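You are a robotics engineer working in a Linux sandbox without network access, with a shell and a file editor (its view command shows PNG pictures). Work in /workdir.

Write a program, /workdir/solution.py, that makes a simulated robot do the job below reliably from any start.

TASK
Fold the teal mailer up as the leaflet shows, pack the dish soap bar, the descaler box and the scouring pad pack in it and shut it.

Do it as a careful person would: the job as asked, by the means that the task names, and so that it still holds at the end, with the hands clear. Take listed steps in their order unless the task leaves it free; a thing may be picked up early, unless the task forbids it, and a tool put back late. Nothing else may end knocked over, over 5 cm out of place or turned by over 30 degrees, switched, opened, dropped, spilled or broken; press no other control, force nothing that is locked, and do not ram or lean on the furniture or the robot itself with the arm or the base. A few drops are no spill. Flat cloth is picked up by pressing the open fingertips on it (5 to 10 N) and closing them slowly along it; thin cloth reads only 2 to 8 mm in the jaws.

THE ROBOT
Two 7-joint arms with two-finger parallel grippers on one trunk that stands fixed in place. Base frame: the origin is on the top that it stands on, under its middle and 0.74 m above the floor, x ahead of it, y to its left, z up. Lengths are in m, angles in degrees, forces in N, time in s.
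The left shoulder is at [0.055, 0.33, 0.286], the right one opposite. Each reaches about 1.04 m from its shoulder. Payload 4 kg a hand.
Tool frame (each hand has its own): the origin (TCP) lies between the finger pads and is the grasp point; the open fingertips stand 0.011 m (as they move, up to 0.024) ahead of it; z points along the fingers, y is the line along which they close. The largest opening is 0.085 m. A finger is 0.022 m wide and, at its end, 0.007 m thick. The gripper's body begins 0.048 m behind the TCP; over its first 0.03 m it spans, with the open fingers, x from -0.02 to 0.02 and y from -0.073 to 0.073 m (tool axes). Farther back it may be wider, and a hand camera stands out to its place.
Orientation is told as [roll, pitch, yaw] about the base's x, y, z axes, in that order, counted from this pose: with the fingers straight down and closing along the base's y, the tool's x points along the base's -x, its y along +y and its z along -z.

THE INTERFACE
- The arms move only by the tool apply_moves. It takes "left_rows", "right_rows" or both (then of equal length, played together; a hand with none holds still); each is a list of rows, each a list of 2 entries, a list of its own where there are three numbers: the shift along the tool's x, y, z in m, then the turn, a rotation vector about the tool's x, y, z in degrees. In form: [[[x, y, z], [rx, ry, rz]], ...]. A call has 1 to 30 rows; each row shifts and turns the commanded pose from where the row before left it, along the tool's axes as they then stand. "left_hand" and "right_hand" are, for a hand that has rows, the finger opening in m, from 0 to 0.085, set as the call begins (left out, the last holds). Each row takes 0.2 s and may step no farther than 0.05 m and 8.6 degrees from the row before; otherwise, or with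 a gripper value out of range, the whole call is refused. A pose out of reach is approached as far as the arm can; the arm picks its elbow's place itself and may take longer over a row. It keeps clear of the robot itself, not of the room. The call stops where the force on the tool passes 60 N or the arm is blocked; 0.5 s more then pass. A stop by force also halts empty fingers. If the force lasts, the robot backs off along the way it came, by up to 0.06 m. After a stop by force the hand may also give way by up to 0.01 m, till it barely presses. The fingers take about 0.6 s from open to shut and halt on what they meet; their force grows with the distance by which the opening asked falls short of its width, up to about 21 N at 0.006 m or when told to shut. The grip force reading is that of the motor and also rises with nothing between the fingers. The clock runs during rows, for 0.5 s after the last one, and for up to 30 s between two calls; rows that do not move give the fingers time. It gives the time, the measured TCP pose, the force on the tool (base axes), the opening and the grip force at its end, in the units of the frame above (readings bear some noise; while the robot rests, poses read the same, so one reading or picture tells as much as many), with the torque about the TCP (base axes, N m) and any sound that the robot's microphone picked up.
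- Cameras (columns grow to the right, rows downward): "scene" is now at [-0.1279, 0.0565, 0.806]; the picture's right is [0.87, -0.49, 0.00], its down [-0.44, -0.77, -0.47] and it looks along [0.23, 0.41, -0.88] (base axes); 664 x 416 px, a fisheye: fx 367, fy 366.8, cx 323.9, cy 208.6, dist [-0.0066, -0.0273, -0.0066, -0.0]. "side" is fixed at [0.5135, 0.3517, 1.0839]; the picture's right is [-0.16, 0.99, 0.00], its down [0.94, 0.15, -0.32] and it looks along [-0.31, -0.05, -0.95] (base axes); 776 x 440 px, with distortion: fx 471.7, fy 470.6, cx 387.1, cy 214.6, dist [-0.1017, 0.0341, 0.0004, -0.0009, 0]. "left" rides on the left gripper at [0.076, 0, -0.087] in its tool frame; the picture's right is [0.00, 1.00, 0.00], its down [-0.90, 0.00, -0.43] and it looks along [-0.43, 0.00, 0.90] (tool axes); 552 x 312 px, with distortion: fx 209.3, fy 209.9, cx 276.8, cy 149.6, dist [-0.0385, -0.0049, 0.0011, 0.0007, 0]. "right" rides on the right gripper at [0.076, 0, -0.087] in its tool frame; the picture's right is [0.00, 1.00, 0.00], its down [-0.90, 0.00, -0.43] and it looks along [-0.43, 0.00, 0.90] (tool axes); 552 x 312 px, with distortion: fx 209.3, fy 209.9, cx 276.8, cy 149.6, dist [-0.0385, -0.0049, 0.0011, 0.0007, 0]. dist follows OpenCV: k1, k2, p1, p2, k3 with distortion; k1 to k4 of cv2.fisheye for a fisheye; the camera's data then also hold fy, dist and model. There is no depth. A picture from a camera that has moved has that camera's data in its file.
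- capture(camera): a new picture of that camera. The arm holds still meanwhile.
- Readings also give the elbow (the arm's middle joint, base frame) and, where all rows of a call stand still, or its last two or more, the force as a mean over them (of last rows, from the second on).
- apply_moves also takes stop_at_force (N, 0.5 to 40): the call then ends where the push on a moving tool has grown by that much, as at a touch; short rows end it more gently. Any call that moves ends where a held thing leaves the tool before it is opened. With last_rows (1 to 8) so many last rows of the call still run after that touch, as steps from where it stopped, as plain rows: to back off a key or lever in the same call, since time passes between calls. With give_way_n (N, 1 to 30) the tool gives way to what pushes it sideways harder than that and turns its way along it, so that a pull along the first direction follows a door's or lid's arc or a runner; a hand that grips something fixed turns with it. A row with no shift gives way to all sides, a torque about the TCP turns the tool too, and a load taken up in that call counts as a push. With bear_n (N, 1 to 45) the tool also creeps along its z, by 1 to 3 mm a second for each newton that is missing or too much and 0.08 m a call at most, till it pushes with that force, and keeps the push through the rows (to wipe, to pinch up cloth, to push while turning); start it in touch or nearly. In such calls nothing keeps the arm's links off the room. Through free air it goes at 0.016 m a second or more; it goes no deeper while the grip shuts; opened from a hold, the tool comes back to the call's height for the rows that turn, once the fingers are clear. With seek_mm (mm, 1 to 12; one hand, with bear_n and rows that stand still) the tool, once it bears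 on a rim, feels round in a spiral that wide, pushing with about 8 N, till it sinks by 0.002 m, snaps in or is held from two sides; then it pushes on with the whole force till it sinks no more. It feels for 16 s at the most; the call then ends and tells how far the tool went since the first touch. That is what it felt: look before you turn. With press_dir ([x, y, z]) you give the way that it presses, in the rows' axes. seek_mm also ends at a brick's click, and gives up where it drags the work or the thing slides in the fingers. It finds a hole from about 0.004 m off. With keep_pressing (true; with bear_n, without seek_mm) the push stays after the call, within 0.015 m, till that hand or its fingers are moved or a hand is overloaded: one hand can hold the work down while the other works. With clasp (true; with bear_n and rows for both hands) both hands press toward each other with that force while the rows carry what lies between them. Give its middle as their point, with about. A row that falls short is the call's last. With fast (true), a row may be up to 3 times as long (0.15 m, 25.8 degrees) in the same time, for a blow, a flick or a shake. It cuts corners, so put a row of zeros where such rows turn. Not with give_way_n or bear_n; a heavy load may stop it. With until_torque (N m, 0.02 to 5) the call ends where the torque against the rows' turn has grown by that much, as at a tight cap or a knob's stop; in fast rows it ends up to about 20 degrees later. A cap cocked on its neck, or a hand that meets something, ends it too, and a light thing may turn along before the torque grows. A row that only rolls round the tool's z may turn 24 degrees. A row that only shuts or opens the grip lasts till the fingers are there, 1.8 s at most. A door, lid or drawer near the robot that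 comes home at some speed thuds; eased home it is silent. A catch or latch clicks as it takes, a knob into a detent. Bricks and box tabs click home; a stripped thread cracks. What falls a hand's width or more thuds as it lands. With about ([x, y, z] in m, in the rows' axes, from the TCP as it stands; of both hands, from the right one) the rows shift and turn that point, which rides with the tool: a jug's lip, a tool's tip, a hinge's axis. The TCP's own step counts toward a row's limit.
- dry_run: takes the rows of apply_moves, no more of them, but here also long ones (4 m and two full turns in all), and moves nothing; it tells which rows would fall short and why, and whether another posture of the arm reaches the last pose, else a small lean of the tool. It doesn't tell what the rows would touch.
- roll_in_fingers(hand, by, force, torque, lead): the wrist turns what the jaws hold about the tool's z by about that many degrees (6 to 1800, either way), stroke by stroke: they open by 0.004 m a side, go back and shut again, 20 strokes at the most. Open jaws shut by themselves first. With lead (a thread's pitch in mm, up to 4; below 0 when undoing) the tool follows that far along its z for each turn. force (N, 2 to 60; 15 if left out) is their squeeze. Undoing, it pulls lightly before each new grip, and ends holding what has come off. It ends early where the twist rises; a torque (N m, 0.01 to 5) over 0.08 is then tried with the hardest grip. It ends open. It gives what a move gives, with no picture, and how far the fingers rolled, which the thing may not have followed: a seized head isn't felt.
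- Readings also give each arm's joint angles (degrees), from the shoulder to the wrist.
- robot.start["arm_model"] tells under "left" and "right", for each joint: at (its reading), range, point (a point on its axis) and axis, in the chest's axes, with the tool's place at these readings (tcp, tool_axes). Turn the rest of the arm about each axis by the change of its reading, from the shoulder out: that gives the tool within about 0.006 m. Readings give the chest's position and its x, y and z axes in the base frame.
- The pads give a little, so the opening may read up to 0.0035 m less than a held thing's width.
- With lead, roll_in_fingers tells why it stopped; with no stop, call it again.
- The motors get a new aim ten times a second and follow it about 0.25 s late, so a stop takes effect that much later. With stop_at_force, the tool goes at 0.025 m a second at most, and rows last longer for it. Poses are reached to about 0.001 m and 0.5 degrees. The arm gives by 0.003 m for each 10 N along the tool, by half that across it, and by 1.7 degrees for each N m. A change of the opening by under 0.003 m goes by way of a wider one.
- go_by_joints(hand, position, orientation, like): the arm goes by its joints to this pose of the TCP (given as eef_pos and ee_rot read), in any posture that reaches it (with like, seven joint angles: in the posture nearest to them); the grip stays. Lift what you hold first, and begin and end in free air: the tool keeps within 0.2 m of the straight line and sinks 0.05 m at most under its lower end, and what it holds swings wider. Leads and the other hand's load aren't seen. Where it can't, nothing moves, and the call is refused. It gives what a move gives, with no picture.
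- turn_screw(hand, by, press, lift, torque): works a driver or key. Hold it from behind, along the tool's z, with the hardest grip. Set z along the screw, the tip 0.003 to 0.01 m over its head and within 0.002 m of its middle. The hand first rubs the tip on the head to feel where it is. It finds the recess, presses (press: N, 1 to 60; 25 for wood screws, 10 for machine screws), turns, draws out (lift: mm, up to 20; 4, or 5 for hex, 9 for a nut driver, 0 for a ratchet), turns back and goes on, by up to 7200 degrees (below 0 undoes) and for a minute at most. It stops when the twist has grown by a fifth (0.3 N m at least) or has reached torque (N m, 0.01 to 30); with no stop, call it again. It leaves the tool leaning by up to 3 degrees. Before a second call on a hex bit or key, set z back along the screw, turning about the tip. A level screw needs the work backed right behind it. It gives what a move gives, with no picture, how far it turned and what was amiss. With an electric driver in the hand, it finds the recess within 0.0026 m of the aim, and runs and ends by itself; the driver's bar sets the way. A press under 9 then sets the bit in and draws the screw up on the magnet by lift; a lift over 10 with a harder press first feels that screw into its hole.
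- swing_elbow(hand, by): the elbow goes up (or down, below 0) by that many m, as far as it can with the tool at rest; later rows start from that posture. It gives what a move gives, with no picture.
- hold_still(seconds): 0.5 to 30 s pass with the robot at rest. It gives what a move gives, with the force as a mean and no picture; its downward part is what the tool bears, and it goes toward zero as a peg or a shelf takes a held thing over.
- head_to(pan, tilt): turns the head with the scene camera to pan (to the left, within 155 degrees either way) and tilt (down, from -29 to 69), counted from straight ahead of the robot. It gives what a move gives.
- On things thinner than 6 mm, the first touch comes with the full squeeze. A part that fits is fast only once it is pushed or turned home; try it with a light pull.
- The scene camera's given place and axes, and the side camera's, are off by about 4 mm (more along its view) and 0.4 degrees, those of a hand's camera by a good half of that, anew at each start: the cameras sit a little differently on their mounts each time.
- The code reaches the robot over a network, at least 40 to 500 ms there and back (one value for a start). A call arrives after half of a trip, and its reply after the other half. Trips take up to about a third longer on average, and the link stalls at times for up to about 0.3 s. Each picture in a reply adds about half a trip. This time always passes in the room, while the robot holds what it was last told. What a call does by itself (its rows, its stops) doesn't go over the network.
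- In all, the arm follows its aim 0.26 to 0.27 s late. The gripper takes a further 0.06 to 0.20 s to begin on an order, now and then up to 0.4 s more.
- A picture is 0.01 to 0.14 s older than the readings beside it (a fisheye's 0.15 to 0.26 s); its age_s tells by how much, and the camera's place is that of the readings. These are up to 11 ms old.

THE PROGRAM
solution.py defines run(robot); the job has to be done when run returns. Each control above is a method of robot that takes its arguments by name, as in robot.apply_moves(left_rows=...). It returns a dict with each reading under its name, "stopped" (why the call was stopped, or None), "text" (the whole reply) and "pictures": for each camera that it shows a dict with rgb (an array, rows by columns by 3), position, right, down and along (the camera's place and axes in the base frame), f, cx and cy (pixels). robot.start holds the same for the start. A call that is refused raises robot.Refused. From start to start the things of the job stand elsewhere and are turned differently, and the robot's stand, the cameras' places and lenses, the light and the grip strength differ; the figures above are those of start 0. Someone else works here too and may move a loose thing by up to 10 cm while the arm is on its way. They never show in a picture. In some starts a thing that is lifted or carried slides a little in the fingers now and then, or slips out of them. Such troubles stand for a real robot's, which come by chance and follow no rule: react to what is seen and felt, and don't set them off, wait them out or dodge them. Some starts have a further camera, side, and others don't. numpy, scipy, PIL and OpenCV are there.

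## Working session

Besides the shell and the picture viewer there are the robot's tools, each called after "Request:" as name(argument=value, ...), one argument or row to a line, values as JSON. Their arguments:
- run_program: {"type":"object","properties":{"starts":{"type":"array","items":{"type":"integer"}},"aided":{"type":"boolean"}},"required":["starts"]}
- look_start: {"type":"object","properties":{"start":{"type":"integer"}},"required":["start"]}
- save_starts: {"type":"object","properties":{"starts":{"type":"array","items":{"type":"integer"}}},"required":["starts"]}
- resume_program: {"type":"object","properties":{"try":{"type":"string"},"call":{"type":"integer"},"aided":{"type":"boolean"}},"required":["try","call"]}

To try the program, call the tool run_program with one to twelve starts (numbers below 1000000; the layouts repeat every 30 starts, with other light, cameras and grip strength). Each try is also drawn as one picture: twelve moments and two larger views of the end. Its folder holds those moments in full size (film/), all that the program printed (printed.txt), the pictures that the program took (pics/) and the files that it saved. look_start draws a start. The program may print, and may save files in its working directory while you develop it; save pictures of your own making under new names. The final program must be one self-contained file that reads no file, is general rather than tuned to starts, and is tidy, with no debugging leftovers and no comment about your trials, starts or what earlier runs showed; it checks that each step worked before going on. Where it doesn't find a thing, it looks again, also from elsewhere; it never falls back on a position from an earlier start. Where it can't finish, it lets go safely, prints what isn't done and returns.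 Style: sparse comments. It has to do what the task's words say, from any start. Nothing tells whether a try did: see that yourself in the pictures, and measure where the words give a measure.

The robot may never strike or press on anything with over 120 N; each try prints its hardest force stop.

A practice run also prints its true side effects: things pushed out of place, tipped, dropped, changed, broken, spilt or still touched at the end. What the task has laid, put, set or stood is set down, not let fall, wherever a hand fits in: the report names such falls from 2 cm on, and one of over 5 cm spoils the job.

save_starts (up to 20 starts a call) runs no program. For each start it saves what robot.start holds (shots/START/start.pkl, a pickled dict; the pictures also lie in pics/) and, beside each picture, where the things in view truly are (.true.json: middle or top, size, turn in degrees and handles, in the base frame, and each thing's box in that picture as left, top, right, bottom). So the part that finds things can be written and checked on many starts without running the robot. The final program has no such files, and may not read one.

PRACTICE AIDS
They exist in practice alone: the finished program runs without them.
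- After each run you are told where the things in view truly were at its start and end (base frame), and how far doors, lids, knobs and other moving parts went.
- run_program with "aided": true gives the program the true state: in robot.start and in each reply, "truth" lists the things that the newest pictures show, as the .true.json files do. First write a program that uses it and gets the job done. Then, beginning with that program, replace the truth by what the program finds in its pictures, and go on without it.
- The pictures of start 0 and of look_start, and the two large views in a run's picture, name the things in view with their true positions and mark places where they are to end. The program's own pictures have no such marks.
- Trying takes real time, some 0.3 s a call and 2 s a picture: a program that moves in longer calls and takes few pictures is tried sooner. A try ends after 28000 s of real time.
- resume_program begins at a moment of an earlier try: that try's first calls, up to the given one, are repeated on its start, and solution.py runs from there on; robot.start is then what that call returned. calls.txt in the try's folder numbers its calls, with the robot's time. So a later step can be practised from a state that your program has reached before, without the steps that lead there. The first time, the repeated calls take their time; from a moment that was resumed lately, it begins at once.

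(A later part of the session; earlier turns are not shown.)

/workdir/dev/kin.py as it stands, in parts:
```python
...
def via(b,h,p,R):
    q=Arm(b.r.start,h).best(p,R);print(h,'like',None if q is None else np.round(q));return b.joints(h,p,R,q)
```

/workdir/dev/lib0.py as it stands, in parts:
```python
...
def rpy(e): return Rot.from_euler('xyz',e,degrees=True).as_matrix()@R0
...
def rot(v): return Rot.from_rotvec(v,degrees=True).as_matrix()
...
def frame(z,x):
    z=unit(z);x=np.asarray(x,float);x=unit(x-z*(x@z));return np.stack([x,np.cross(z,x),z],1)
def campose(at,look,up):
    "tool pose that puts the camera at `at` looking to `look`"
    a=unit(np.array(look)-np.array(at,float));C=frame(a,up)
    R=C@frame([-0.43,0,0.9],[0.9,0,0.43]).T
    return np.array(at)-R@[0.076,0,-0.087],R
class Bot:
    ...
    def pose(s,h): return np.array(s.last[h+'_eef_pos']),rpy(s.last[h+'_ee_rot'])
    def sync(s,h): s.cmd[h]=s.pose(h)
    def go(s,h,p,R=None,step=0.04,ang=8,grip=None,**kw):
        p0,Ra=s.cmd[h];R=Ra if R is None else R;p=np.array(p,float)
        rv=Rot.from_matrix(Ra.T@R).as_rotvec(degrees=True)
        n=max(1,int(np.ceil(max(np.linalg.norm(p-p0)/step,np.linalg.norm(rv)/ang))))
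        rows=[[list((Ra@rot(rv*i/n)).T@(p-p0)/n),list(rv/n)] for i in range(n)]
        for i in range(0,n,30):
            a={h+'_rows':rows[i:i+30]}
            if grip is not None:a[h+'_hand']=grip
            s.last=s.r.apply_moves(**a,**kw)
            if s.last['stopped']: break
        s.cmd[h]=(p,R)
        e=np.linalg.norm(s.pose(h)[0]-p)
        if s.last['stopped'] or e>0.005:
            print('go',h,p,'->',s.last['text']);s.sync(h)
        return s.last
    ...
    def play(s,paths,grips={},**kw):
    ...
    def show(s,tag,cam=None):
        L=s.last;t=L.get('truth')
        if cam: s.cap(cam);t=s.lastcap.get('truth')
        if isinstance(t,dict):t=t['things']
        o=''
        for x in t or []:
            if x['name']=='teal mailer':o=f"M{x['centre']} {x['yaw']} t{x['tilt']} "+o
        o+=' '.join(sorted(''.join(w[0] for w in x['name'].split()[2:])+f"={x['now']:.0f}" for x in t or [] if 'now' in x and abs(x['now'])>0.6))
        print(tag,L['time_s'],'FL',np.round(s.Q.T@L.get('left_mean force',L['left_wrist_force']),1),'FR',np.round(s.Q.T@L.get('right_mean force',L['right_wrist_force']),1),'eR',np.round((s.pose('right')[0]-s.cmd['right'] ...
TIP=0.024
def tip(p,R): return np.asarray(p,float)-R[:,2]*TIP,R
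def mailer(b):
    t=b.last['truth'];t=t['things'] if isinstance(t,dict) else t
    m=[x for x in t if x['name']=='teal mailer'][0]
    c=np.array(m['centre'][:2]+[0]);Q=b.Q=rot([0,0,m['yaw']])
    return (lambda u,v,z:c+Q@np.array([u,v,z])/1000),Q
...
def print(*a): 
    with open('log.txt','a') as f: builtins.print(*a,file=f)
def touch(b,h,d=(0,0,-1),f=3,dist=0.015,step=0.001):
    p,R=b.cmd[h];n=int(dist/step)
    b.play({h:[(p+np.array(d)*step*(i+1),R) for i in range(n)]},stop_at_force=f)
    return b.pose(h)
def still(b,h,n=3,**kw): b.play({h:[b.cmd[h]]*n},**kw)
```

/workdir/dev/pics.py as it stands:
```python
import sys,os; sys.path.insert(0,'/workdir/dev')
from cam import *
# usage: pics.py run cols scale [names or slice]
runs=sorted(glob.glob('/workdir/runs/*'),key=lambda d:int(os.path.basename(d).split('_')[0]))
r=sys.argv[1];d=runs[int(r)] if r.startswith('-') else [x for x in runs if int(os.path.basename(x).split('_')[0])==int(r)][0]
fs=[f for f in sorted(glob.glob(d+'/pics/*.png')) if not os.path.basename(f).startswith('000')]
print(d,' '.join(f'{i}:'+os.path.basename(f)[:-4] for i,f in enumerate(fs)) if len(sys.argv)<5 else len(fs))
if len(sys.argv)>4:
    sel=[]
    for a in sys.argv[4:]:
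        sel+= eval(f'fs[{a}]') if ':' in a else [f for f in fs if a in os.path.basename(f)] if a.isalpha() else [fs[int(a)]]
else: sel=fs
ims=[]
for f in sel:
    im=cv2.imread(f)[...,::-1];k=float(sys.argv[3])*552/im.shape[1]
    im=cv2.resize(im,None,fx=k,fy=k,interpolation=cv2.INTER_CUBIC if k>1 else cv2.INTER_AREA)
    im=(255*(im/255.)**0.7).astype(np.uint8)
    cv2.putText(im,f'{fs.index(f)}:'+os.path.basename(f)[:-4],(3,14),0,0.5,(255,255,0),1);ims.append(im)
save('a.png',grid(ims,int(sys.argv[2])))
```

```bash
cd /workdir; dev/log | cut -c1-190; python3 dev/pics.py -1 4 0.7
```

```text
/workdir/runs/010_start3
left like [  72.   48.   -8.  100.  140.   26. -148.]
hold 18.7 FL [ 6.2  1.1 14.8] FR [ 0.1  0.1 -0.1] eR [-0.1  0.   0.2] M[0.345, -0.4, 0.002] 102.0 t0 
right like [ -7.  33.  -7. 109.   6.  39.   8.]
down 31.6 FL [ 6.5  1.5 20.6] FR [-0.8  0.2  0. ] eR [0. 0. 0.] M[0.345, -0.401, 0.002] 102.0 t0 
[  24.6 -128.9    0. ]
edge 33.9 FL [ 6.1  1.7 19. ] FR [-0.3 -0.5 -0.3] eR [0. 0. 0.] M[0.345, -0.401, 0.002] 102.0 t0 
[ 2.460e+01 -1.253e+02  1.000e-01]
a60 37.6 FL [ 5.6  4.  19.7] FR [ 0.5 -0.   0.4] eR [ 0.8  0.3 -0.3] M[0.343, -0.403, 0.002] 102.0 t0 fw=12
[ 24.6 -89.9  62.1]
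rel 39.1 FL [ 4.2  4.1 20.1] FR [ 0.8 -0.3  1.3] eR [ 1.2  1.  -0.5] M[0.343, -0.403, 0.002] 102.0 t0 fw=12
go right [ 0.4681736  -0.34826013  0.02791548] -> time_s: 43.3
left_eef_pos: [0.2785, -0.3583, 0.0253]
left_ee_rot: [0.8, 54.2, 119.1]
left_wrist_force: [-5.7, 3.6, 20.2]
left_still pressing with: 20
left_torque: [-0.14, -0.01, -0.05]
left_gripper_width: 0.0
left_grip_force: 16.2
left_joint angles: [66.0, 61.8, -18.4, 98.5, 148.6, 40.5, -149.7]
left_elbow: [0.2173, -0.0051, 0.4865]
right_eef_pos: [0.4744, -0.3472, 0.0329]
right_ee_rot: [0.6, -54.9, -168.3]
right_wrist_force: [12.2, 1.6, 2.3]
right_torque: [0.02, -0.09, 0.01]
right_gripper_width: 0.0
right_grip_force: 15.7
right_joint angles: [4.7, 75.2, 4.5, 50.4, 4.9, 108.7, 9.8]
right_elbow: [0.464, -0.3022, 0.3924]
right joints allow a turn about the tool's z of: [210.0, -190.0]
chest position: [-0.0001, 0.0002, 0.2858]
chest axes: [[1.0, 0.0, 0.0002], [0.0, 1.0, -0.0003], [-0.0002, 0.0003, 1.0]]
head pan, tilt: [-11.9, 68.8]
v-105 45.0 FL [ 4.   5.1 19.2] FR [ -0.3 -12.8   2.8] eR [-0.2 -0.1  0.2] M[0.34, -0.404, 0.002] 102.0 t0 fw=14
v-85 48.0 FL [ 3.5  9.2 19.3] FR [ -2.7 -17.8   2.7] eR [ 2.9  0.4 -0.2] M[0.32, -0.41, 0.002] 103.0 t0 fw=6
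go right [ 0.42904769 -0.3565766   0.02791548] -> time_s: 49.4
left_eef_pos: [0.2749, -0.3604, 0.0254]
left_ee_rot: [1.2, 54.2, 119.1]
left_wrist_force: [-8.9, 0.7, 19.8]
left_still pressing with: 20
left_torque: [-0.19, 0.1, -0.09]
left_gripper_width: 0.0
left_grip_force: 16.4
left_joint angles: [66.1, 61.8, -18.6, 98.3, 148.7, 40.3, -149.6]
left_elbow: [0.2131, -0.0058, 0.4843]
right_eef_pos: [0.4222, -0.3574, 0.0256]
right_ee_rot: [-0.5, -59.8, -167.8]
right_wrist_force: [-0.3, 0.1, 1.6]
right_torque: [-0.03, -0.01, 0.02]
right_gripper_width: 0.0
right_grip_force: 16.1
right_joint angles: [4.3, 73.6, 4.4, 61.7, 5.4, 103.8, 9.6]
right_elbow: [0.4648, -0.3056, 0.4035]
right joints allow a turn about the tool's z of: [220.0, -190.0]
chest position: [-0.0001, 0.0002, 0.2858]
chest axes: [[1.0, -0.0001, 0.0002], [0.0001, 1.0, -0.0003], [-0.0002, 0.0003, 1.0]]
head pan, tilt: [-11.9, 68.8]
v-65 51.1 FL [ 2.   8.  19.2] FR [ 0.2 -0.1  1.9] eR [ 0.5 -0.1 -0.2] M[0.305, -0.414, 0.002] 103.0 t0 fw=1
v-85 54.2 FL [ 2.   7.8 19.5] FR [-0.  -0.2 -0.1] eR [ 0.7 -0.1 -0.3] M[0.305, -0.414, 0.002] 103.0 t0 fw=9
go right [ 0.50240876 -0.34098322  0.02791548] -> time_s: 55.9
left_eef_pos: [0.2758, -0.3602, 0.0252]
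left_ee_rot: [1.3, 54.4, 119.1]
left_wrist_force: [-7.6, -0.5, 19.4]
left_still pressing with: 20
left_torque: [-0.2, 0.09, -0.09]
left_gripper_width: 0.0
left_grip_force: 15.8
left_joint angles: [65.9, 62.0, -18.8, 98.4, 149.1, 40.7, -149.8]
left_elbow: [0.2158, -0.007, 0.488]
right_eef_pos: [0.4873, -0.3444, 0.0274]
right_ee_rot: [0.2, -59.2, -168.0]
right_wrist_force: [-0.2, 0.8, 0.0]
right_torque: [0.03, 0.03, -0.02]
right_gripper_width: 0.0
right_grip_force: 20.9
right_joint angles: [5.8, 81.9, 8.5, 38.5, 2.5, 118.0, 12.2]
right_elbow: [0.4775, -0.2957, 0.3451]
right hand out of reach, approached as far as the arm can: row 5 (row 5: joint 6 at its end (1 is at the shoulder); short by 0.008 m and 0.0 degrees)
right joints allow a turn about the tool's z of: [190.0, -170.0]
chest position: [0.0, 0.0002, 0.2858]
chest axes: [[1.0, 0.0, 0.0002], [0.0, 1.0, -0.0002], [-0.0002, 0.0002, 1.0]]
head pan, tilt: [-11.9, 68.8]
v-140 57.7 FL [ 1.7  7.7 19.6] FR [-0.1 -0.1 -0. ] eR [-0.3  0.1  0. ] M[0.305, -0.414, 0.002] 103.0 t0 fw=9
go right [ 0.41730992 -0.35907154  0.02791548] -> time_s: 60.3
left_eef_pos: [0.2756, -0.3601, 0.0252]
left_ee_rot: [1.3, 54.4, 119.2]
left_wrist_force: [-8.9, 1.2, 20.3]
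left_still pressing with: 20
left_torque: [-0.22, 0.07, -0.07]
left_gripper_width: 0.0
left_grip_force: 16.4
left_joint angles: [66.0, 62.0, -18.8, 98.4, 149.0, 40.7, -149.8]
left_elbow: [0.2158, -0.007, 0.488]
right_eef_pos: [0.4252, -0.358, 0.0305]
right_ee_rot: [-0.1, -57.4, -167.5]
right_wrist_force: [15.8, 1.7, 3.2]
right_torque: [0.05, -0.24, 0.05]
right_gripper_width: 0.0
right_grip_force: 16.0
right_joint angles: [6.1, 71.4, 8.0, 64.0, 3.4, 101.2, 11.9]
right_elbow: [0.4555, -0.2933, 0.42]
right joints allow a turn about the tool's z of: [230.0, -200.0]
chest position: [-0.0001, 0.0002, 0.2858]
chest axes: [[1.0, 0.0, 0.0002], [0.0, 1.0, -0.0003], [-0.0002, 0.0003, 1.0]]
head pan, tilt: [-11.9, 68.8]
v-53 62.0 FL [ 2.1  7.7 19.6] FR [ -1.9 -15.5   2.8] eR [-0.1  0.  -0.2] M[0.294, -0.417, 0.002] 103.0 t0 fw=7
v-65 64.7 FL [ 2.3  8.  19.7] FR [ -3.2 -10.9   2.1] eR [-3.1 -1.2 -1. ] M[0.294, -0.417, 0.002] 103.0 t0 fw=5
go right [ 0.44861065 -0.35241836  0.02791548] -> time_s: 66.0
left_eef_pos: [0.2756, -0.3601, 0.0252]
left_ee_rot: [1.3, 54.4, 119.1]
left_wrist_force: [-8.3, 0.1, 19.5]
left_still pressing with: 20
left_torque: [-0.19, 0.03, -0.12]
left_gripper_width: 0.0
left_grip_force: 15.5
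left_joint angles: [65.9, 62.0, -18.8, 98.4, 149.1, 40.7, -149.8]
left_elbow: [0.2158, -0.007, 0.488]
right_eef_pos: [0.4402, -0.3542, 0.0248]
right_ee_rot: [0.1, -60.3, -168.6]
right_wrist_force: [-0.2, -0.8, 0.6]
right_torque: [0.03, -0.02, -0.03]
right_gripper_width: 0.0
right_grip_force: 21.0
right_joint angles: [5.8, 76.2, 8.2, 55.4, 2.8, 108.0, 11.5]
right_elbow: [0.4658, -0.2948, 0.3859]
right joints allow a turn about the tool's z of: [220.0, -190.0]
chest position: [0.0, 0.0002, 0.2858]
chest axes: [[1.0, 0.0, 0.0002], [0.0, 1.0, -0.0002], [-0.0002, 0.0002, 1.0]]
head pan, tilt: [-11.9, 68.8]
v-85 67.7 FL [ 2.1  8.  19.7] FR [ 0.   0.2 -0.1] eR [ 0.1  0.5 -0.3] M[0.294, -0.417, 0.002] 103.0 t0 fw=8
go right [ 0.50240876 -0.34098322  0.02791548] -> time_s: 69.7
left_eef_pos: [0.2757, -0.3601, 0.0252]
left_ee_rot: [1.2, 54.4, 119.1]
left_wrist_force: [-7.6, 0.9, 19.9]
left_still pressing with: 20
left_torque: [-0.2, 0.06, -0.09]
left_gripper_width: 0.0
left_grip_force: 16.0
left_joint angles: [65.9, 62.0, -18.8, 98.4, 149.1, 40.7, -149.8]
left_elbow: [0.2158, -0.007, 0.488]
right_eef_pos: [0.4846, -0.3445, 0.0267]
right_ee_rot: [0.1, -59.1, -168.0]
right_wrist_force: [0.1, -0.5, -1.0]
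right_torque: [0.0, -0.01, 0.01]
right_gripper_width: 0.0
right_grip_force: 20.8
right_joint angles: [5.7, 81.5, 8.2, 39.7, 2.6, 117.3, 12.0]
right_elbow: [0.4736, -0.294, 0.3473]
right hand out of reach, approached as far as the arm can: row 6 (row 6: joint 6 at its end (1 is at the shoulder); short by 0.009 m and 0.0 degrees)
right joints allow a turn about the tool's z of: [190.0, -170.0]
chest position: [0.0, 0.0002, 0.2858]
chest axes: [[1.0, 0.0, 0.0002], [0.0, 1.0, -0.0002], [-0.0002, 0.0002, 1.0]]
head pan, tilt: [-11.9, 68.8]
v-140 71.4 FL [ 2.   7.7 19.6] FR [ 0.  -0.2  0. ] eR [-0.1 -0.1  0.1] M[0.294, -0.417, 0.002] 103.0 t0 fw=8
go right [ 0.404594   -0.36177439  0.02791548] -> time_s: 74.2
left_eef_pos: [0.2735, -0.3604, 0.0254]
left_ee_rot: [1.7, 54.5, 119.2]
left_wrist_force: [-9.0, 1.1, 20.7]
left_still pressing with: 20
left_torque: [-0.18, 0.1, -0.13]
left_gripper_width: 0.0
left_grip_force: 15.8
left_joint angles: [65.7, 62.1, -19.1, 98.7, 149.8, 41.0, -150.2]
left_elbow: [0.2182, -0.0052, 0.4839]
right_eef_pos: [0.4135, -0.3598, 0.0324]
right_ee_rot: [0.6, -57.6, -168.1]
right_wrist_force: [16.5, 2.1, 4.2]
right_torque: [0.0, -0.26, 0.02]
right_gripper_width: 0.0
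right_grip_force: 16.1
right_joint angles: [6.9, 70.2, 9.5, 67.4, 2.7, 99.3, 12.4]
right_elbow: [0.4526, -0.2859, 0.4279]
right joints allow a turn about the tool's z of: [230.0, -200.0]
chest position: [-0.0001, 0.0002, 0.2858]
chest axes: [[1.0, 0.0, 0.0002], [0.0, 1.0, -0.0003], [-0.0002, 0.0003, 1.0]]
head pan, tilt: [-11.9, 68.8]
v-40 76.0 FL [ 2.7  9.4 19.7] FR [ -2.2 -16.3   3.2] eR [ 0.  -0.1 -0.1] M[0.283, -0.419, 0.002] 103.0 t0 fw=9
v-53 78.7 FL [ 2.7  9.4 20. ] FR [ -1.2 -12.6   2.2] eR [-2.6 -0.5 -0.8] M[0.283, -0.419, 0.002] 103.0 t0 fw=5
go right [ 0.42904769 -0.3565766   0.02791548] -> time_s: 79.8
left_eef_pos: [0.2751, -0.3602, 0.0253]
left_ee_rot: [1.3, 54.3, 119.1]
left_wrist_force: [-7.5, -0.1, 19.8]
left_still pressing with: 20
left_torque: [-0.2, 0.05, -0.11]
left_gripper_width: 0.0
left_grip_force: 16.2
left_joint angles: [65.9, 62.0, -18.8, 98.5, 149.1, 40.7, -149.8]
left_elbow: [0.2162, -0.0045, 0.4838]
right_eef_pos: [0.4198, -0.3584, 0.0243]
right_ee_rot: [-0.7, -60.6, -167.7]
right_wrist_force: [0.7, -0.4, -0.1]
right_torque: [0.03, 0.0, 0.03]
right_gripper_width: 0.0
right_grip_force: 20.6
right_joint angles: [6.4, 74.2, 9.4, 61.8, 2.3, 104.0, 12.6]
right_elbow: [0.4607, -0.2907, 0.4005]
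right joints allow a turn about the tool's z of: [220.0, -190.0]
chest position: [0.0, 0.0002, 0.2858]
chest axes: [[1.0, 0.0, 0.0002], [0.0, 1.0, -0.0003], [-0.0002, 0.0003, 1.0]]
head pan, tilt: [-11.9, 68.8]
v-65 81.5 FL [ 2.3  7.9 19.8] FR [ 0.1 -0.1  0.1] eR [0.1 0.1 0.1] M[0.284, -0.419, 0.002] 102.0 t0 fw=8
v-85 84.6 FL [ 2.3  7.7 19.7] FR [-0.2  0.2 -0. ] eR [-0.2  0.4 -0.8] M[0.285, -0.419, 0.002] 102.0 t0 fw=8
go right [ 0.50240876 -0.34098322  0.02791548] -> time_s: 86.3
left_eef_pos: [0.2754, -0.3602, 0.0253]
left_ee_rot: [1.3, 54.4, 119.1]
left_wrist_force: [-8.0, 0.4, 19.5]
left_still pressing with: 20
left_torque: [-0.18, 0.07, -0.09]
left_gripper_width: 0.0
left_grip_force: 16.1
left_joint angles: [65.9, 62.0, -18.8, 98.4, 149.1, 40.7, -149.8]
left_elbow: [0.2162, -0.0045, 0.4838]
right_eef_pos: [0.4884, -0.3451, 0.0274]
right_ee_rot: [0.2, -58.4, -168.5]
right_wrist_force: [0.5, 0.5, 0.6]
right_torque: [-0.02, 0.02, 0.04]
right_gripper_width: 0.0
right_grip_force: 21.9
right_joint angles: [5.1, 81.4, 6.7, 39.0, 3.4, 117.3, 11.2]
right_elbow: [0.4751, -0.2981, 0.3522]
right hand out of reach, approached as far as the arm can: row 5 (row 5: joint 6 at its end (1 is at the shoulder); short by 0.006 m and 1.0 degrees)
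right joints allow a turn about the tool's z of: [190.0, -170.0]
chest position: [0.0, 0.0002, 0.2858]
chest axes: [[1.0, 0.0, 0.0002], [0.0, 1.0, -0.0002], [-0.0002, 0.0002, 1.0]]
head pan, tilt: [-11.9, 68.8]
v-140 88.1 FL [ 2.2  7.7 19.8] FR [-0.4  0.1 -0. ] eR [0.1 0.3 0.3] M[0.285, -0.419, 0.002] 102.0 t0 fw=8
go right [ 0.38992179 -0.36489306  0.02791548] -> time_s: 91.3
left_eef_pos: [0.2733, -0.3609, 0.0253]
left_ee_rot: [1.3, 54.1, 119.0]
left_wrist_force: [-9.8, 0.2, 18.8]
left_still pressing with: 20
left_torque: [-0.25, 0.14, -0.1]
left_gripper_width: 0.0
left_grip_force: 16.6
left_joint angles: [66.1, 61.8, -18.8, 98.3, 148.7, 40.3, -149.5]
left_elbow: [0.2165, -0.0037, 0.486]
right_eef_pos: [0.4003, -0.3627, 0.0309]
right_ee_rot: [0.4, -57.1, -167.9]
right_wrist_force: [20.2, 1.6, 3.0]
right_torque: [0.04, -0.38, 0.05]
right_gripper_width: 0.0
right_grip_force: 16.0
right_joint angles: [5.3, 68.6, 6.2, 71.4, 4.8, 96.3, 10.4]
right_elbow: [0.449, -0.3005, 0.4411]
right joints allow a turn about the tool's z of: [230.0, -200.0]
chest position: [-0.0001, 0.0002, 0.2858]
chest axes: [[1.0, 0.0, 0.0002], [0.0, 1.0, -0.0003], [-0.0002, 0.0003, 1.0]]
head pan, tilt: [-11.9, 68.8]
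v-25 93.0 FL [ 2.3  9.8 19.3] FR [ -2.7 -19.4   2.7] eR [-0.1  0.   0.1] M[0.27, -0.422, 0.002] 102.0 t0 fw=6
v-40 96.0 FL [ 2.3  9.5 19.6] FR [ -1.9 -14.5   2.2] eR [-3.2 -1.   0.2] M[0.27, -0.422, 0.002] 102.0 t0 fw=4
go right [ 0.41730992 -0.35907154  0.02791548] -> time_s: 97.2
left_eef_pos: [0.2755, -0.3603, 0.0253]
left_ee_rot: [1.2, 54.4, 119.1]
left_wrist_force: [-8.2, 0.7, 18.2]
left_still pressing with: 20
left_torque: [-0.2, 0.06, -0.1]
left_gripper_width: 0.0
left_grip_force: 16.0
left_joint angles: [65.9, 62.0, -18.8, 98.4, 149.0, 40.7, -149.7]
left_elbow: [0.2142, -0.0054, 0.486]
right_eef_pos: [0.4067, -0.3603, 0.0259]
right_ee_rot: [-0.3, -60.9, -168.1]
right_wrist_force: [0.7, 1.0, 1.1]
right_torque: [0.03, 0.0, 0.0]
right_gripper_width: 0.0
right_grip_force: 16.4
right_joint angles: [5.1, 72.8, 6.3, 65.4, 4.4, 102.0, 10.5]
right_elbow: [0.464, -0.2991, 0.4102]
right joints allow a turn about the tool's z of: [230.0, -200.0]
chest position: [0.0, 0.0002, 0.2858]
chest axes: [[1.0, 0.0, 0.0002], [0.0, 1.0, -0.0002], [-0.0002, 0.0002, 1.0]]
head pan, tilt: [-11.9, 68.8]
v-53 98.9 FL [ 2.   7.8 19. ] FR [-0.  -1.   0.6] eR [ 0.1  0.  -0.1] M[0.272, -0.422, 0.002] 102.0 t0 fw=8
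v-65 102.0 FL [ 1.9  7.6 19. ] FR [-0.3 -0.1  0. ] eR [-0.1 -0.4 -0.6] M[0.272, -0.422, 0.002] 102.0 t0 fw=8
go right [ 0.50240876 -0.34098322  0.02791548] -> time_s: 104.1
left_eef_pos: [0.2759, -0.3603, 0.0253]
left_ee_rot: [1.2, 54.4, 119.1]
left_wrist_force: [-7.6, 0.6, 19.1]
left_still pressing with: 20
left_torque: [-0.2, 0.07, -0.06]
left_gripper_width: 0.0
left_grip_force: 15.5
left_joint angles: [65.9, 62.0, -18.8, 98.4, 149.0, 40.7, -149.7]
left_elbow: [0.2207, -0.0062, 0.4844]
right_eef_pos: [0.4853, -0.3446, 0.0278]
right_ee_rot: [-0.3, -59.1, -167.6]
right_wrist_force: [-0.2, -0.2, 0.4]
right_torque: [0.0, 0.01, 0.01]
right_gripper_width: 0.0
right_grip_force: 21.3
right_joint angles: [6.7, 81.6, 11.7, 39.4, 0.0, 117.5, 13.8]
right_elbow: [0.4715, -0.2878, 0.3468]
right hand out of reach, approached as far as the arm can: row 7 (row 7: joint 6 at its end (1 is at the shoulder); short by 0.008 m and 0.0 degrees)
right joints allow a turn about the tool's z of: [190.0, -170.0]
chest position: [0.0, 0.0002, 0.2858]
chest axes: [[1.0, 0.0, 0.0002], [0.0, 1.0, -0.0002], [-0.0002, 0.0002, 1.0]]
head pan, tilt: [-11.9, 68.8]
v-140 105.8 FL [ 1.5  7.5 19. ] FR [ 0.1 -0.1 -0.1] eR [ 0.  -0.2  0. ] M[0.272, -0.422, 0.002] 102.0 t0 fw=8
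wait 126.8 FL [ 1.5  6.9 18.8] FR [ 0. -0.  0.] eR [ 0.  -0.2  0. ] M[0.273, -0.422, 0.002] 102.0 t0 fw=8
/workdir/runs/010_start3 0:012_left 1:015_left 2:030_left 3:041_left 4:055_left 5:058_left 6:070_left 7:073_left
```

View /workdir/v/a.png

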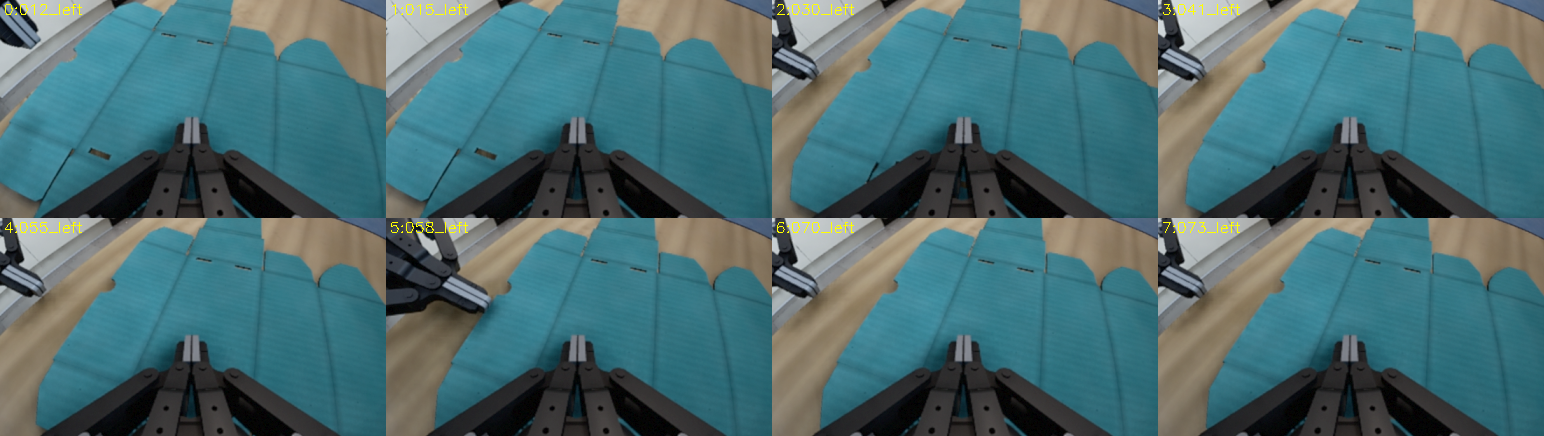

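```bash
cd /workdir; python3 - <<'E'
s=open('/workdir/dev/lib0.py').read()
s=s.replace("print('go',h,p,'->',s.last['text']);s.sync(h)","print('go',h,'err',round(e,3),[l[:140] for l in s.last['text'].split('\\n') if 'reach' in l or 'stop' in l]);s.sync(h)")
s=s.replace("o=f\"M{x['centre']} {x['yaw']} t{x['tilt']} \"+o","o=f\"M{x['centre'][0]*1e3:.0f},{x['centre'][1]*1e3:.0f},{x['yaw']:.0f} t{x['tilt']} \"+o")
s=s.replace(",'eR',np.round((s.pose('right')[0]-s.cmd['right'][0])*1e3,1)","")
open('/workdir/dev/lib0.py','w').write(s)
E
cat > dev/e3.py <<'E'
def run(robot):
    b=Bot(robot);W,Q=mailer(b)
    RR=Q@frame([0,1,-1],[-1,0,0]);off=np.array([0,0,24])/1000
    def P(v,z,R=RR): return W(-55,v,z)-R@off,R
    via(b,'right',*P(-150,60))
    b.go('right',*P(-135,4.5))
    b.go('right',*P(-112,4.5),step=0.005);still(b,'right',6);b.show('in')
    def A(a): a=np.radians(a);return P(-52.5-58*np.cos(a)-6.5*np.sin(a),1.5+58*np.sin(a)-6.5*np.cos(a))
    a0=10
    for a in (20,30,40,30,20,10,40,60,50,40,30,20,60,75,90,80,70,60,50,40,30,'w',60,80,90,105,120,100,90,80,60,50,40,'w'):
        if a=='w': b.last=robot.hold_still(seconds=20);b.show('wait','left');continue
        b.play({'right':[A(x) for x in np.linspace(a0,a,5)]});still(b,'right',8);b.show(f'a{a}','left' if a==120 else None);a0=a
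E
cat dev/lib0.py dev/kin.py dev/e3.py > solution.py; head -11 runs/010_start3/calls.txt | tr '\n' ';'
```

```text
1 15.1 s go_by_joints;2 16.4 s apply_moves;3 18.7 s apply_moves;4 27.2 s go_by_joints;5 28.9 s apply_moves;6 31.6 s apply_moves;7 33.9 s apply_moves;8 37.6 s apply_moves;9 37.8 s capture;10 39.1 s apply_moves;11 39.3 s capture;
```

Request:
resume_program(
  try="010_start3",
  call=10,
  aided=true,
)

```text
start 3: the program ran to its end; ended at 221 s after 73 calls; force stops 0; side effects: sink parcel is still touched; picture: runs/011_start3/film.png
truly, at the start (base frame, m): teal mailer middle [0.344, -0.399, 0.002], turned 102.0 degrees; dish soap bar middle [0.196, 0.122, 0.009], turned 137.0 degrees; teal mailer inside top [0.34, -0.399, 0.003], turned 102.0 degrees; descaler box middle [0.27, 0.299, 0.008], turned 84.0 degrees; scouring pad pack middle [0.06, -0.121, 0.008], turned 62.0 degrees; teal mailer left front ear middle [0.453, -0.491, 0.002], turned to -0.0 degrees (shut 90.0, open 0.0); teal mailer left wall top middle [0.38, -0.565, 0.002], turned to 0.0 degrees (shut 90.0, open 0.0); teal mailer left outer wall middle [0.371, -0.526, 0.002], turned to -0.0 degrees (shut 90.0, open 0.0); teal mailer left inner wall middle [0.388, -0.603, 0.002], turned to 0.0 degrees (shut 90.0, open 0.0); union nut middle [0.41, 0.07, 0.013], turned 92.0 degrees; teal mailer front wall middle [0.431, -0.38, 0.002], turned to -0.0 degrees (shut 90.0, open 0.0); teal mailer left back ear middle [0.282, -0.528, 0.002], turned to 0.0 degrees (shut 90.0, open 0.0); teal mailer back wall middle [0.257, -0.417, 0.002], turned to -0.0 degrees (shut 90.0, open 0.0); teal mailer right front ear middle [0.406, -0.27, 0.002], turned to -0.0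 degrees (shut 90.0, open 0.0); teal mailer left lid wing middle [0.195, -0.542, 0.002], turned to 0.0 degrees (shut 90.0, open 0.0); teal mailer right outer wall middle [0.317, -0.271, 0.002], turned to -0.0 degrees (shut 90.0, open 0.0)
truly, at the end (base frame, m): teal mailer middle [0.332, -0.407, 0.002], turned 99.0 degrees; dish soap bar middle [0.196, 0.122, 0.009], turned 137.0 degrees; teal mailer inside top [0.328, -0.408, 0.003], turned 99.0 degrees; descaler box middle [0.27, 0.299, 0.008], turned 84.0 degrees; scouring pad pack middle [0.06, -0.121, 0.008], turned 62.0 degrees; teal mailer front wall middle [0.402, -0.397, 0.033], turned to 60.6 degrees (shut 90.0, open 0.0); teal mailer back wall middle [0.244, -0.421, 0.002], turned to 0.1 degrees (shut 90.0, open 0.0); teal mailer right back ear middle [0.229, -0.308, 0.002], turned to 0.4 degrees (shut 90.0, open 0.0); teal mailer right outer wall middle [0.313, -0.279, 0.002], turned to 0.1 degrees (shut 90.0, open 0.0); teal mailer left front ear middle [0.418, -0.509, 0.032], turned to -0.0 degrees (shut 90.0, open 0.0); teal mailer right wall top middle [0.307, -0.239, 0.002], turned to -0.1 degrees (shut 90.0, open 0.0); teal mailer right front ear middle [0.384, -0.285, 0.032], turned to -0.0 degrees (shut 90.0, open 0.0); teal mailer right lid wing middle [0.142, -0.326, 0.002], turned to 0.1 degrees (shut 90.0, open 0.0); teal mailer lid middle [0.158, -0.434, 0.002], turned to -0.1 degrees (shut 90.0, open 0.0); teal mailer left outer wall middle [0.352, -0.536, 0.002], turned to 0.4 degrees (shut 90.0, open 0.0); teal mailer right inner wall middle [0.301, -0.2, 0.002], turned to -0.0 degrees (shut 90.0, open 0.0)
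truly, parts that move: teal mailer left front ear turns from 90 (shut) to 0 (open) degrees: -0 at the start, -0 to -0 on the way, -0 at the end; teal mailer left wall top turns from 90 (shut) to 0 (open) degrees: 0 at the start, -0.1 to 0 on the way, -0.1 at the end; teal mailer left outer wall turns from 90 (shut) to 0 (open) degrees: -0 at the start, -0 to 0.6 on the way, 0.4 at the end; teal mailer left inner wall turns from 90 (shut) to 0 (open) degrees: 0 at the start, 0 to 0 on the way, 0 at the end; teal mailer front wall turns from 90 (shut) to 0 (open) degrees: -0 at the start, -0 to 108.7 on the way, 60.6 at the end; teal mailer left back ear turns from 90 (shut) to 0 (open) degrees: 0 at the start, 0 to 0 on the way, 0 at the end; teal mailer back wall turns from 90 (shut) to 0 (open) degrees: -0 at the start, -0 to 0.1 on the way, 0.1 at the end; teal mailer right front ear turns from 90 (shut) to 0 (open) degrees: -0 at the start, -0 to -0 on the way, -0 at the end
```

```bash
cd /workdir; dev/log | sed 's/FL \[[^]]*\]//' | cut -c1-150 | head -50; python3 dev/pics.py -1 3 0.7
```

```text
/workdir/runs/011_start3
right like [ -2.  69.   5.  48.   8. 106. -73.]
go right err 0.009 []
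in 48.9  FR [ -6.4 -13.    2.8] M338,-406,100 t0 fw=15
a20 53.0  FR [ -8.6 -12.2   4. ] M331,-405,99 t0 fw=21
a30 57.0  FR [ -6.8 -10.8   3.8] M331,-405,99 t0 fw=29
a40 61.1  FR [ -5.1 -10.3   4.3] M331,-405,99 t0 fw=37
a30 65.1  FR [ -5.7 -10.2   4.4] M331,-405,99 t0 fw=28
a20 69.2  FR [ -6.4 -12.1   4.5] M331,-405,99 t0 fw=21
a10 73.3  FR [ -6.5 -14.8   4.1] M331,-405,99 t0 fw=12
a40 77.3  FR [-4.4 -8.6  3.4] M330,-405,99 t0 fw=36
a60 81.4  FR [-2.4 -7.3  4.7] M330,-405,99 t0 fw=52
a50 85.5  FR [-3.  -7.1  4.8] M330,-405,99 t0 fw=45
a40 89.5  FR [-3.3 -8.6  5.9] M330,-406,99 t0 fw=37
a30 93.6  FR [-4.8 -9.4  5.2] M330,-406,99 t0 fw=28
a20 97.7  FR [ -4.8 -11.6   4.7] M330,-406,99 t0 fw=20
a60 101.7  FR [-2.6 -7.1  4.7] M330,-406,99 t0 fw=52
a75 105.8  FR [-0.8 -6.3  7. ] M330,-406,99 t0 fw=65
a90 109.9  FR [ 1.2 -5.3  9.9] M330,-406,99 t0 fw=78
a80 113.9  FR [-0.7 -4.2  7.5] M330,-406,99 t0 fw=71
a70 118.0  FR [-2.1 -4.7  7. ] M330,-406,99 t0 fw=63
a60 122.0  FR [-2.5 -5.   5.7] M330,-406,99 t0 fw=54
a50 126.1  FR [-4.  -6.   5.8] M330,-406,99 t0 fw=46
a40 130.2  FR [-4.1 -6.5  5.6] M330,-406,99 t0 fw=38
a30 134.2  FR [-4.7 -8.9  6. ] M330,-406,99 t0 fw=29
wait 154.9  FR [-4.6 -8.8  5.9] M330,-406,99 t0 fw=29
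a60 159.3  FR [-1.1 -5.9  6.2] M330,-406,99 t0 fw=54
a80 163.4  FR [-0.7 -5.1  7.9] M330,-406,99 t0 fw=70
a90 167.4  FR [-0.4 -4.4  9.8] M330,-406,99 t0 fw=78
a105 171.5  FR [-0.  -2.9  0.5] M330,-406,99 t0 fw=94
a120 175.6  FR [ 0.5 -2.7  0.8] M331,-406,99 t0 fw=109
a100 179.9  FR [ 0.1 -1.4 -0.6] M331,-407,99 t0 fw=90
a90 184.0  FR [-0.1 -1.  -0.8] M331,-407,99 t0 fw=82
a80 188.1  FR [-0.2 -0.6 -0.4] M331,-407,99 t0 fw=73
a60 192.2  FR [-0.1  0.  -0.1] M331,-407,99 t0 fw=61
a50 196.2  FR [-0.2  0.1  0.1] M331,-407,99 t0 fw=61
a40 200.3  FR [-0.2  0.  -0.1] M331,-407,99 t0 fw=61
wait 221.0  FR [-0.  0.  0.] M332,-407,99 t0 fw=61
/workdir/runs/011_start3 0:079_left 1:092_left 2:109_left
```

View /workdir/v/a.png

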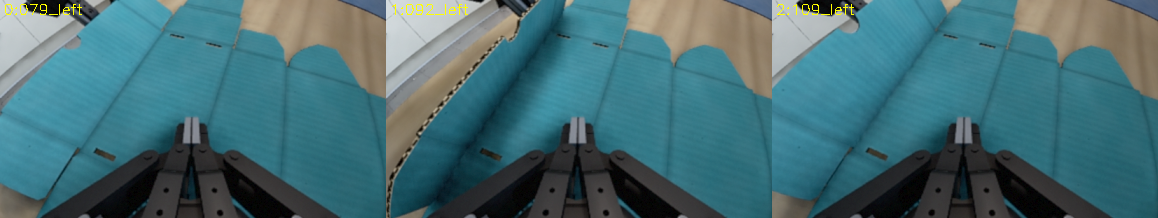

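```bash
cd /workdir
cat >> dev/lib0.py <<'E'
def lean(Q,du,dv,cam):
    "hand whose wrist leans du, dv degrees towards +u, +v; camera towards cam"
    return Q@frame([-np.tan(np.radians(du)),-np.tan(np.radians(dv)),-1],cam)
def press(b,h,n):
    R=b.cmd[h][1];touch(b,h,dist=0.025);b.play({h:[b.cmd[h]]*6},bear_n=n,keep_pressing=True,press_dir=list(R.T@[0,0,-1.]));b.sync(h)
E
cat > dev/e4.py <<'E'
def run(robot):
    b=Bot(robot);W,Q=mailer(b)
    via(b,'right',[0.45,-0.62,0.25],rpy([0,0,180]))
    RL=lean(Q,0,0,[0,-1,0])
    via(b,'left',*tip(W(0,60,80),RL))
    for g,n,d,a in((0.07,6,[0,0.05,0],0),(0.07,6,[0,0,0],-12),(0.07,15,[0,0.05,0],0),(0.07,15,[0,0,0],12),(0.07,3,[0,0.05,0],0),(0.07,3,[0,0,0],-12)):
        p,R=b.cmd['left'];b.go('left',[p[0],p[1],0.03],grip=g)
        touch(b,'left',dist=0.025);still(b,'left',5,bear_n=n);b.sync('left');p,R=b.cmd['left'];b.show('pressed')
        b.play({'left':[(p+np.array(d)*t,rot([0,0,a*t])@R) for t in np.linspace(0.1,1,10)]},bear_n=n);b.sync('left');b.show(f'drag {n} {d} {a}')
    p,R=b.cmd['left'];b.go('left',p+[0,0,0.05],grip=0);W,Q=mailer(b)
    RL=lean(Q,30,5,[0,1,0])
    via(b,'left',*tip(W(60,40,80),RL));b.go('left',*tip(W(60,40,12),RL));press(b,'left',25);W,Q=mailer(b)
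    RR=lean(Q,-15,0,[0,-1,0]);off=np.array([-11,0,24])/1000
    def P(v,z,R=RR): return W(-25,v,z)-R@off,R
    via(b,'right',*P(-135,60))
    b.go('right',*P(-129,8),grip=0)
    touch(b,'right',dist=0.01);touch(b,'right',Q[:,1],4);b.show('edge')
    p0,R=b.cmd['right']
    arc=lambda a,r:Q@(rot([-a,0,0])@[0,-r,-0.0012])
    b.play({'right':[(p0+arc(a,0.071)-arc(0,0.0725),RR) for a in [0,0,2,5]+list(range(10,86,5))]});b.show('a85','left')
    b.go('right',*P(-70,90));b.go('right',*P(-135,70));b.show('rel')
    RR=lean(Q,-15,-30,[0,-1,0]);b.go('right',*P(-125,25,RR));b.show('behind','left')
    def A(a): t=np.radians(a);return P(-52.5-55*np.cos(t)-1.5*np.sin(t),1.5+55*np.sin(t)-1.5*np.cos(t),lean(Q,-15,np.interp(a,[90,140],[-30,-10]),[0,-1,0]))
    for a1 in (130,140,150):
        b.play({'right':[A(a) for a in np.linspace(30,a1,20)]+[A(a1)]*4});b.show(f'a{a1}','left')
        b.play({'right':[A(a) for a in np.linspace(a1,30,10)]});b.show('rel')
    b.go('left',*tip(W(160,40,120),lean(Q,30,5,[0,1,0])))
    via(b,'left',*campose(W(330,60,130),W(0,60,20),[0,0,1]))
    W,Q=mailer(b);RR=lean(Q,0,0,[0,-1,0])
    b.go('right',*tip(W(0,-120,110),RR),grip=0.06);b.go('right',*tip(W(0,-52.5,110),RR));b.go('right',*tip(W(0,-52.5,35),RR));still(b,'right',5,grips={'right':0});b.show('pinched','left')
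    for z,l in((65,0),(65,-20),(110,-20),(110,-30)):
        b.go('right',*tip(W(0,-52.5,z),lean(Q,0,l,[0,-1,0])),step=0.01,ang=4);still(b,'right',15);b.show(f'lift {z} {l}','left');print(b.last['right_mean force'],b.last['right_gripper_width'])
E
cat dev/lib0.py dev/kin.py dev/e4.py > solution.py
```

```text
(no output)
```

Request:
run_program(
  starts=[3],
  aided=true,
)

```text
start 3: the program ran to its end; ended at 169 s after 69 calls; force stops 0; side effects: none; picture: runs/012_start3/film.png
truly, at the start (base frame, m): teal mailer middle [0.344, -0.399, 0.002], turned 102.0 degrees; dish soap bar middle [0.196, 0.122, 0.009], turned 137.0 degrees; teal mailer inside top [0.34, -0.399, 0.003], turned 102.0 degrees; descaler box middle [0.27, 0.299, 0.008], turned 84.0 degrees; scouring pad pack middle [0.06, -0.121, 0.008], turned 62.0 degrees; teal mailer left front ear middle [0.453, -0.491, 0.002], turned to -0.0 degrees (shut 90.0, open 0.0); teal mailer left wall top middle [0.38, -0.565, 0.002], turned to 0.0 degrees (shut 90.0, open 0.0); teal mailer left outer wall middle [0.371, -0.526, 0.002], turned to -0.0 degrees (shut 90.0, open 0.0); teal mailer left inner wall middle [0.388, -0.603, 0.002], turned to 0.0 degrees (shut 90.0, open 0.0); union nut middle [0.41, 0.07, 0.013], turned 92.0 degrees; teal mailer front wall middle [0.431, -0.38, 0.002], turned to -0.0 degrees (shut 90.0, open 0.0); teal mailer left back ear middle [0.282, -0.528, 0.002], turned to 0.0 degrees (shut 90.0, open 0.0); teal mailer back wall middle [0.257, -0.417, 0.002], turned to -0.0 degrees (shut 90.0, open 0.0); teal mailer right front ear middle [0.406, -0.27, 0.002], turned to -0.0 degrees (shut 90.0, open 0.0); teal mailer left lid wing middle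 [0.195, -0.542, 0.002], turned to 0.0 degrees (shut 90.0, open 0.0); teal mailer right outer wall middle [0.317, -0.271, 0.002], turned to -0.0 degrees (shut 90.0, open 0.0)
truly, at the end (base frame, m): teal mailer middle [0.345, -0.403, 0.002], turned 101.0 degrees; dish soap bar middle [0.196, 0.122, 0.009], turned 137.0 degrees; teal mailer inside top [0.341, -0.404, 0.003], turned 101.0 degrees; descaler box middle [0.27, 0.299, 0.008], turned 84.0 degrees; scouring pad pack middle [0.06, -0.121, 0.008], turned 62.0 degrees; teal mailer right wall top middle [0.311, -0.236, 0.002], turned to -0.0 degrees (shut 90.0, open 0.0); teal mailer front wall middle [0.431, -0.385, 0.002], turned to -0.1 degrees (shut 90.0, open 0.0); teal mailer right inner wall middle [0.303, -0.198, 0.002], turned to -0.0 degrees (shut 90.0, open 0.0); teal mailer right outer wall middle [0.319, -0.275, 0.002], turned to 0.1 degrees (shut 90.0, open 0.0); teal mailer right back ear middle [0.236, -0.309, 0.002], turned to 0.1 degrees (shut 90.0, open 0.0); teal mailer left front ear middle [0.453, -0.496, 0.002], turned to -0.0 degrees (shut 90.0, open 0.0); teal mailer right front ear middle [0.408, -0.274, 0.002], turned to 0.0 degrees (shut 90.0, open 0.0); teal mailer right lid wing middle [0.151, -0.331, 0.002], turned to 0.0 degrees (shut 90.0, open 0.0); teal mailer left outer wall middle [0.37, -0.53, 0.002], turned to 0.0 degrees (shut 90.0, open 0.0); teal mailer back wall middle [0.257, -0.42, 0.002], turned to 0.0 degrees (shut 90.0, open 0.0); teal mailer left wall top middle [0.378, -0.569, 0.002], turned to -0.0 degrees (shut 90.0, open 0.0)
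truly, parts that move: teal mailer left front ear turns from 90 (shut) to 0 (open) degrees: -0 at the start, -0 to -0 on the way, -0 at the end; teal mailer left wall top turns from 90 (shut) to 0 (open) degrees: 0 at the start, 0 to 0 on the way, -0 at the end; teal mailer left outer wall turns from 90 (shut) to 0 (open) degrees: -0 at the start, -0 to 0.1 on the way, 0 at the end; teal mailer left inner wall turns from 90 (shut) to 0 (open) degrees: 0 at the start, 0 to 0 on the way, 0 at the end; teal mailer front wall turns from 90 (shut) to 0 (open) degrees: -0 at the start, -0.2 to -0 on the way, -0.1 at the end; teal mailer left back ear turns from 90 (shut) to 0 (open) degrees: 0 at the start, 0 to 0 on the way, 0 at the end; teal mailer back wall turns from 90 (shut) to 0 (open) degrees: -0 at the start, -0 to 0.1 on the way, 0 at the end; teal mailer right front ear turns from 90 (shut) to 0 (open) degrees: -0 at the start, -0 to -0 on the way, 0 at the end
```

```bash
cd /workdir; dev/log | cut -c1-150 | head -60; python3 dev/pics.py -1 4 0.7
```

```text
/workdir/runs/012_start3
right like [-34.  27.   5.  82.  -2.  71.  39.]
left like None
refused left [ 0.28531114 -0.4114747   0.104     ] it found no way there; nothing moved
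pressed 19.9 FL [-0.  -0.2  0.1] FR [ 0.  -0.1  0.2] M344,-399,102 t0 
drag 6 [0, 0.05, 0] 0 22.6 FL [-0.6 -0.2  0.4] FR [ 0.4 -0.3  0. ] M344,-399,102 t0 
pressed 31.2 FL [ 0.1 -0.2 -0.3] FR [ 0.2 -0.1  0. ] M344,-399,102 t0 
drag 6 [0, 0, 0] -12 33.9 FL [ 1.3 -0.4  0.8] FR [ 0.2 -0.6  0.1] M344,-399,102 t0 
pressed 42.5 FL [-0.3 -0.3 -0.2] FR [0.1 0.1 0.2] M344,-399,102 t0 
drag 15 [0, 0.05, 0] 0 45.2 FL [-2.3  0.5  1.9] FR [-0.6  0.6 -0.1] M344,-399,102 t0 
pressed 55.6 FL [-0.3 -0.3 -0.2] FR [-0.1 -0.1  0.1] M344,-399,102 t0 
drag 15 [0, 0, 0] 12 58.3 FL [2.  1.4 6. ] FR [-0.4 -0.4  0.6] M344,-399,102 t0 
pressed 67.2 FL [0.1 0.  0. ] FR [-0.2 -0.  -0.3] M344,-399,102 t0 
drag 3 [0, 0.05, 0] 0 70.0 FL [-0.6  0.3  0.2] FR [-0.   0.3  0.5] M344,-399,102 t0 
pressed 78.6 FL [-0.1 -0.1  0. ] FR [ 0.1 -0.   0.1] M344,-399,102 t0 
drag 3 [0, 0, 0] -12 81.3 FL [-0.1 -0.3  0.4] FR [-0.5 -1.2  0.6] M344,-399,102 t0 
left like [ 63.  49. -14.  82.  31.  22.  71.]
right like [-24.  39.  -8.  99. -10.  50.  36.]
edge 101.9 FL [ 8.1  0.8 22.1] FR [ 0.8 -0.6  1.6] M345,-403,102 t0 
a85 106.6 FL [ 7.1  0.4 23.7] FR [-0.4 -1.9  0.8] M345,-403,101 t0 
rel 109.0 FL [ 6.7  0.9 23.3] FR [-0.7  0.6 -0.4] M345,-404,101 t0 
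behind 110.7 FL [ 6.1  0.2 23.9] FR [-0.2  0.   0.5] M345,-404,101 t0 
a130 116.5 FL [ 5.9  0.1 23.6] FR [-0.   0.2 -0.2] M345,-404,101 t0 
rel 119.6 FL [ 5.   0.6 24.2] FR [ 0.2  1.7 -0.4] M345,-404,101 t0 
a140 125.1 FL [ 6.7  0.6 25.2] FR [-0.  -0.4 -0.2] M345,-404,101 t0 
rel 128.1 FL [ 5.5  1.6 24.9] FR [-0.4 -0.3  0.5] M345,-404,101 t0 
a150 133.7 FL [ 5.6  0.9 24.5] FR [-0. -0. -0.] M345,-405,101 t0 
rel 136.7 FL [ 5.3 -0.  24.4] FR [-0.4  0.9 -1. ] M345,-405,101 t0 
go left err 0.018 []
left like None
refused left [ 0.23760355 -0.18532347  0.06534025] it found no way there; nothing moved
pinched 145.9 FL [-0.  -0.1 -0. ] FR [-0.2  0.   0. ] M345,-403,101 t0 
lift 65 0 151.3 FL [ 0.1 -0.2  0. ] FR [ 0.1 -0.1  0. ] M345,-403,101 t0 
[0.06, 0.11, 0.01] 0.0
lift 65 -20 157.3 FL [ 0.  -0.1 -0.1] FR [ 0.   0.1 -0.1] M345,-403,101 t0 
[-0.12, 0.0, -0.08] 0.0
lift 110 -20 163.1 FL [-0.1  0.1  0. ] FR [ 0.2  0.1 -0.1] M345,-403,101 t0 
[-0.1, 0.16, -0.07] 0.0
lift 110 -30 168.4 FL [-0.  -0.  -0.1] FR [ 0.   0.1 -0.1] M345,-403,101 t0 
[-0.13, 0.02, -0.1] 0.0
/workdir/runs/012_start3 0:053_left 1:058_left 2:061_left 3:065_left 4:069_left 5:078_left 6:082_left 7:085_left 8:089_left 9:093_left
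```

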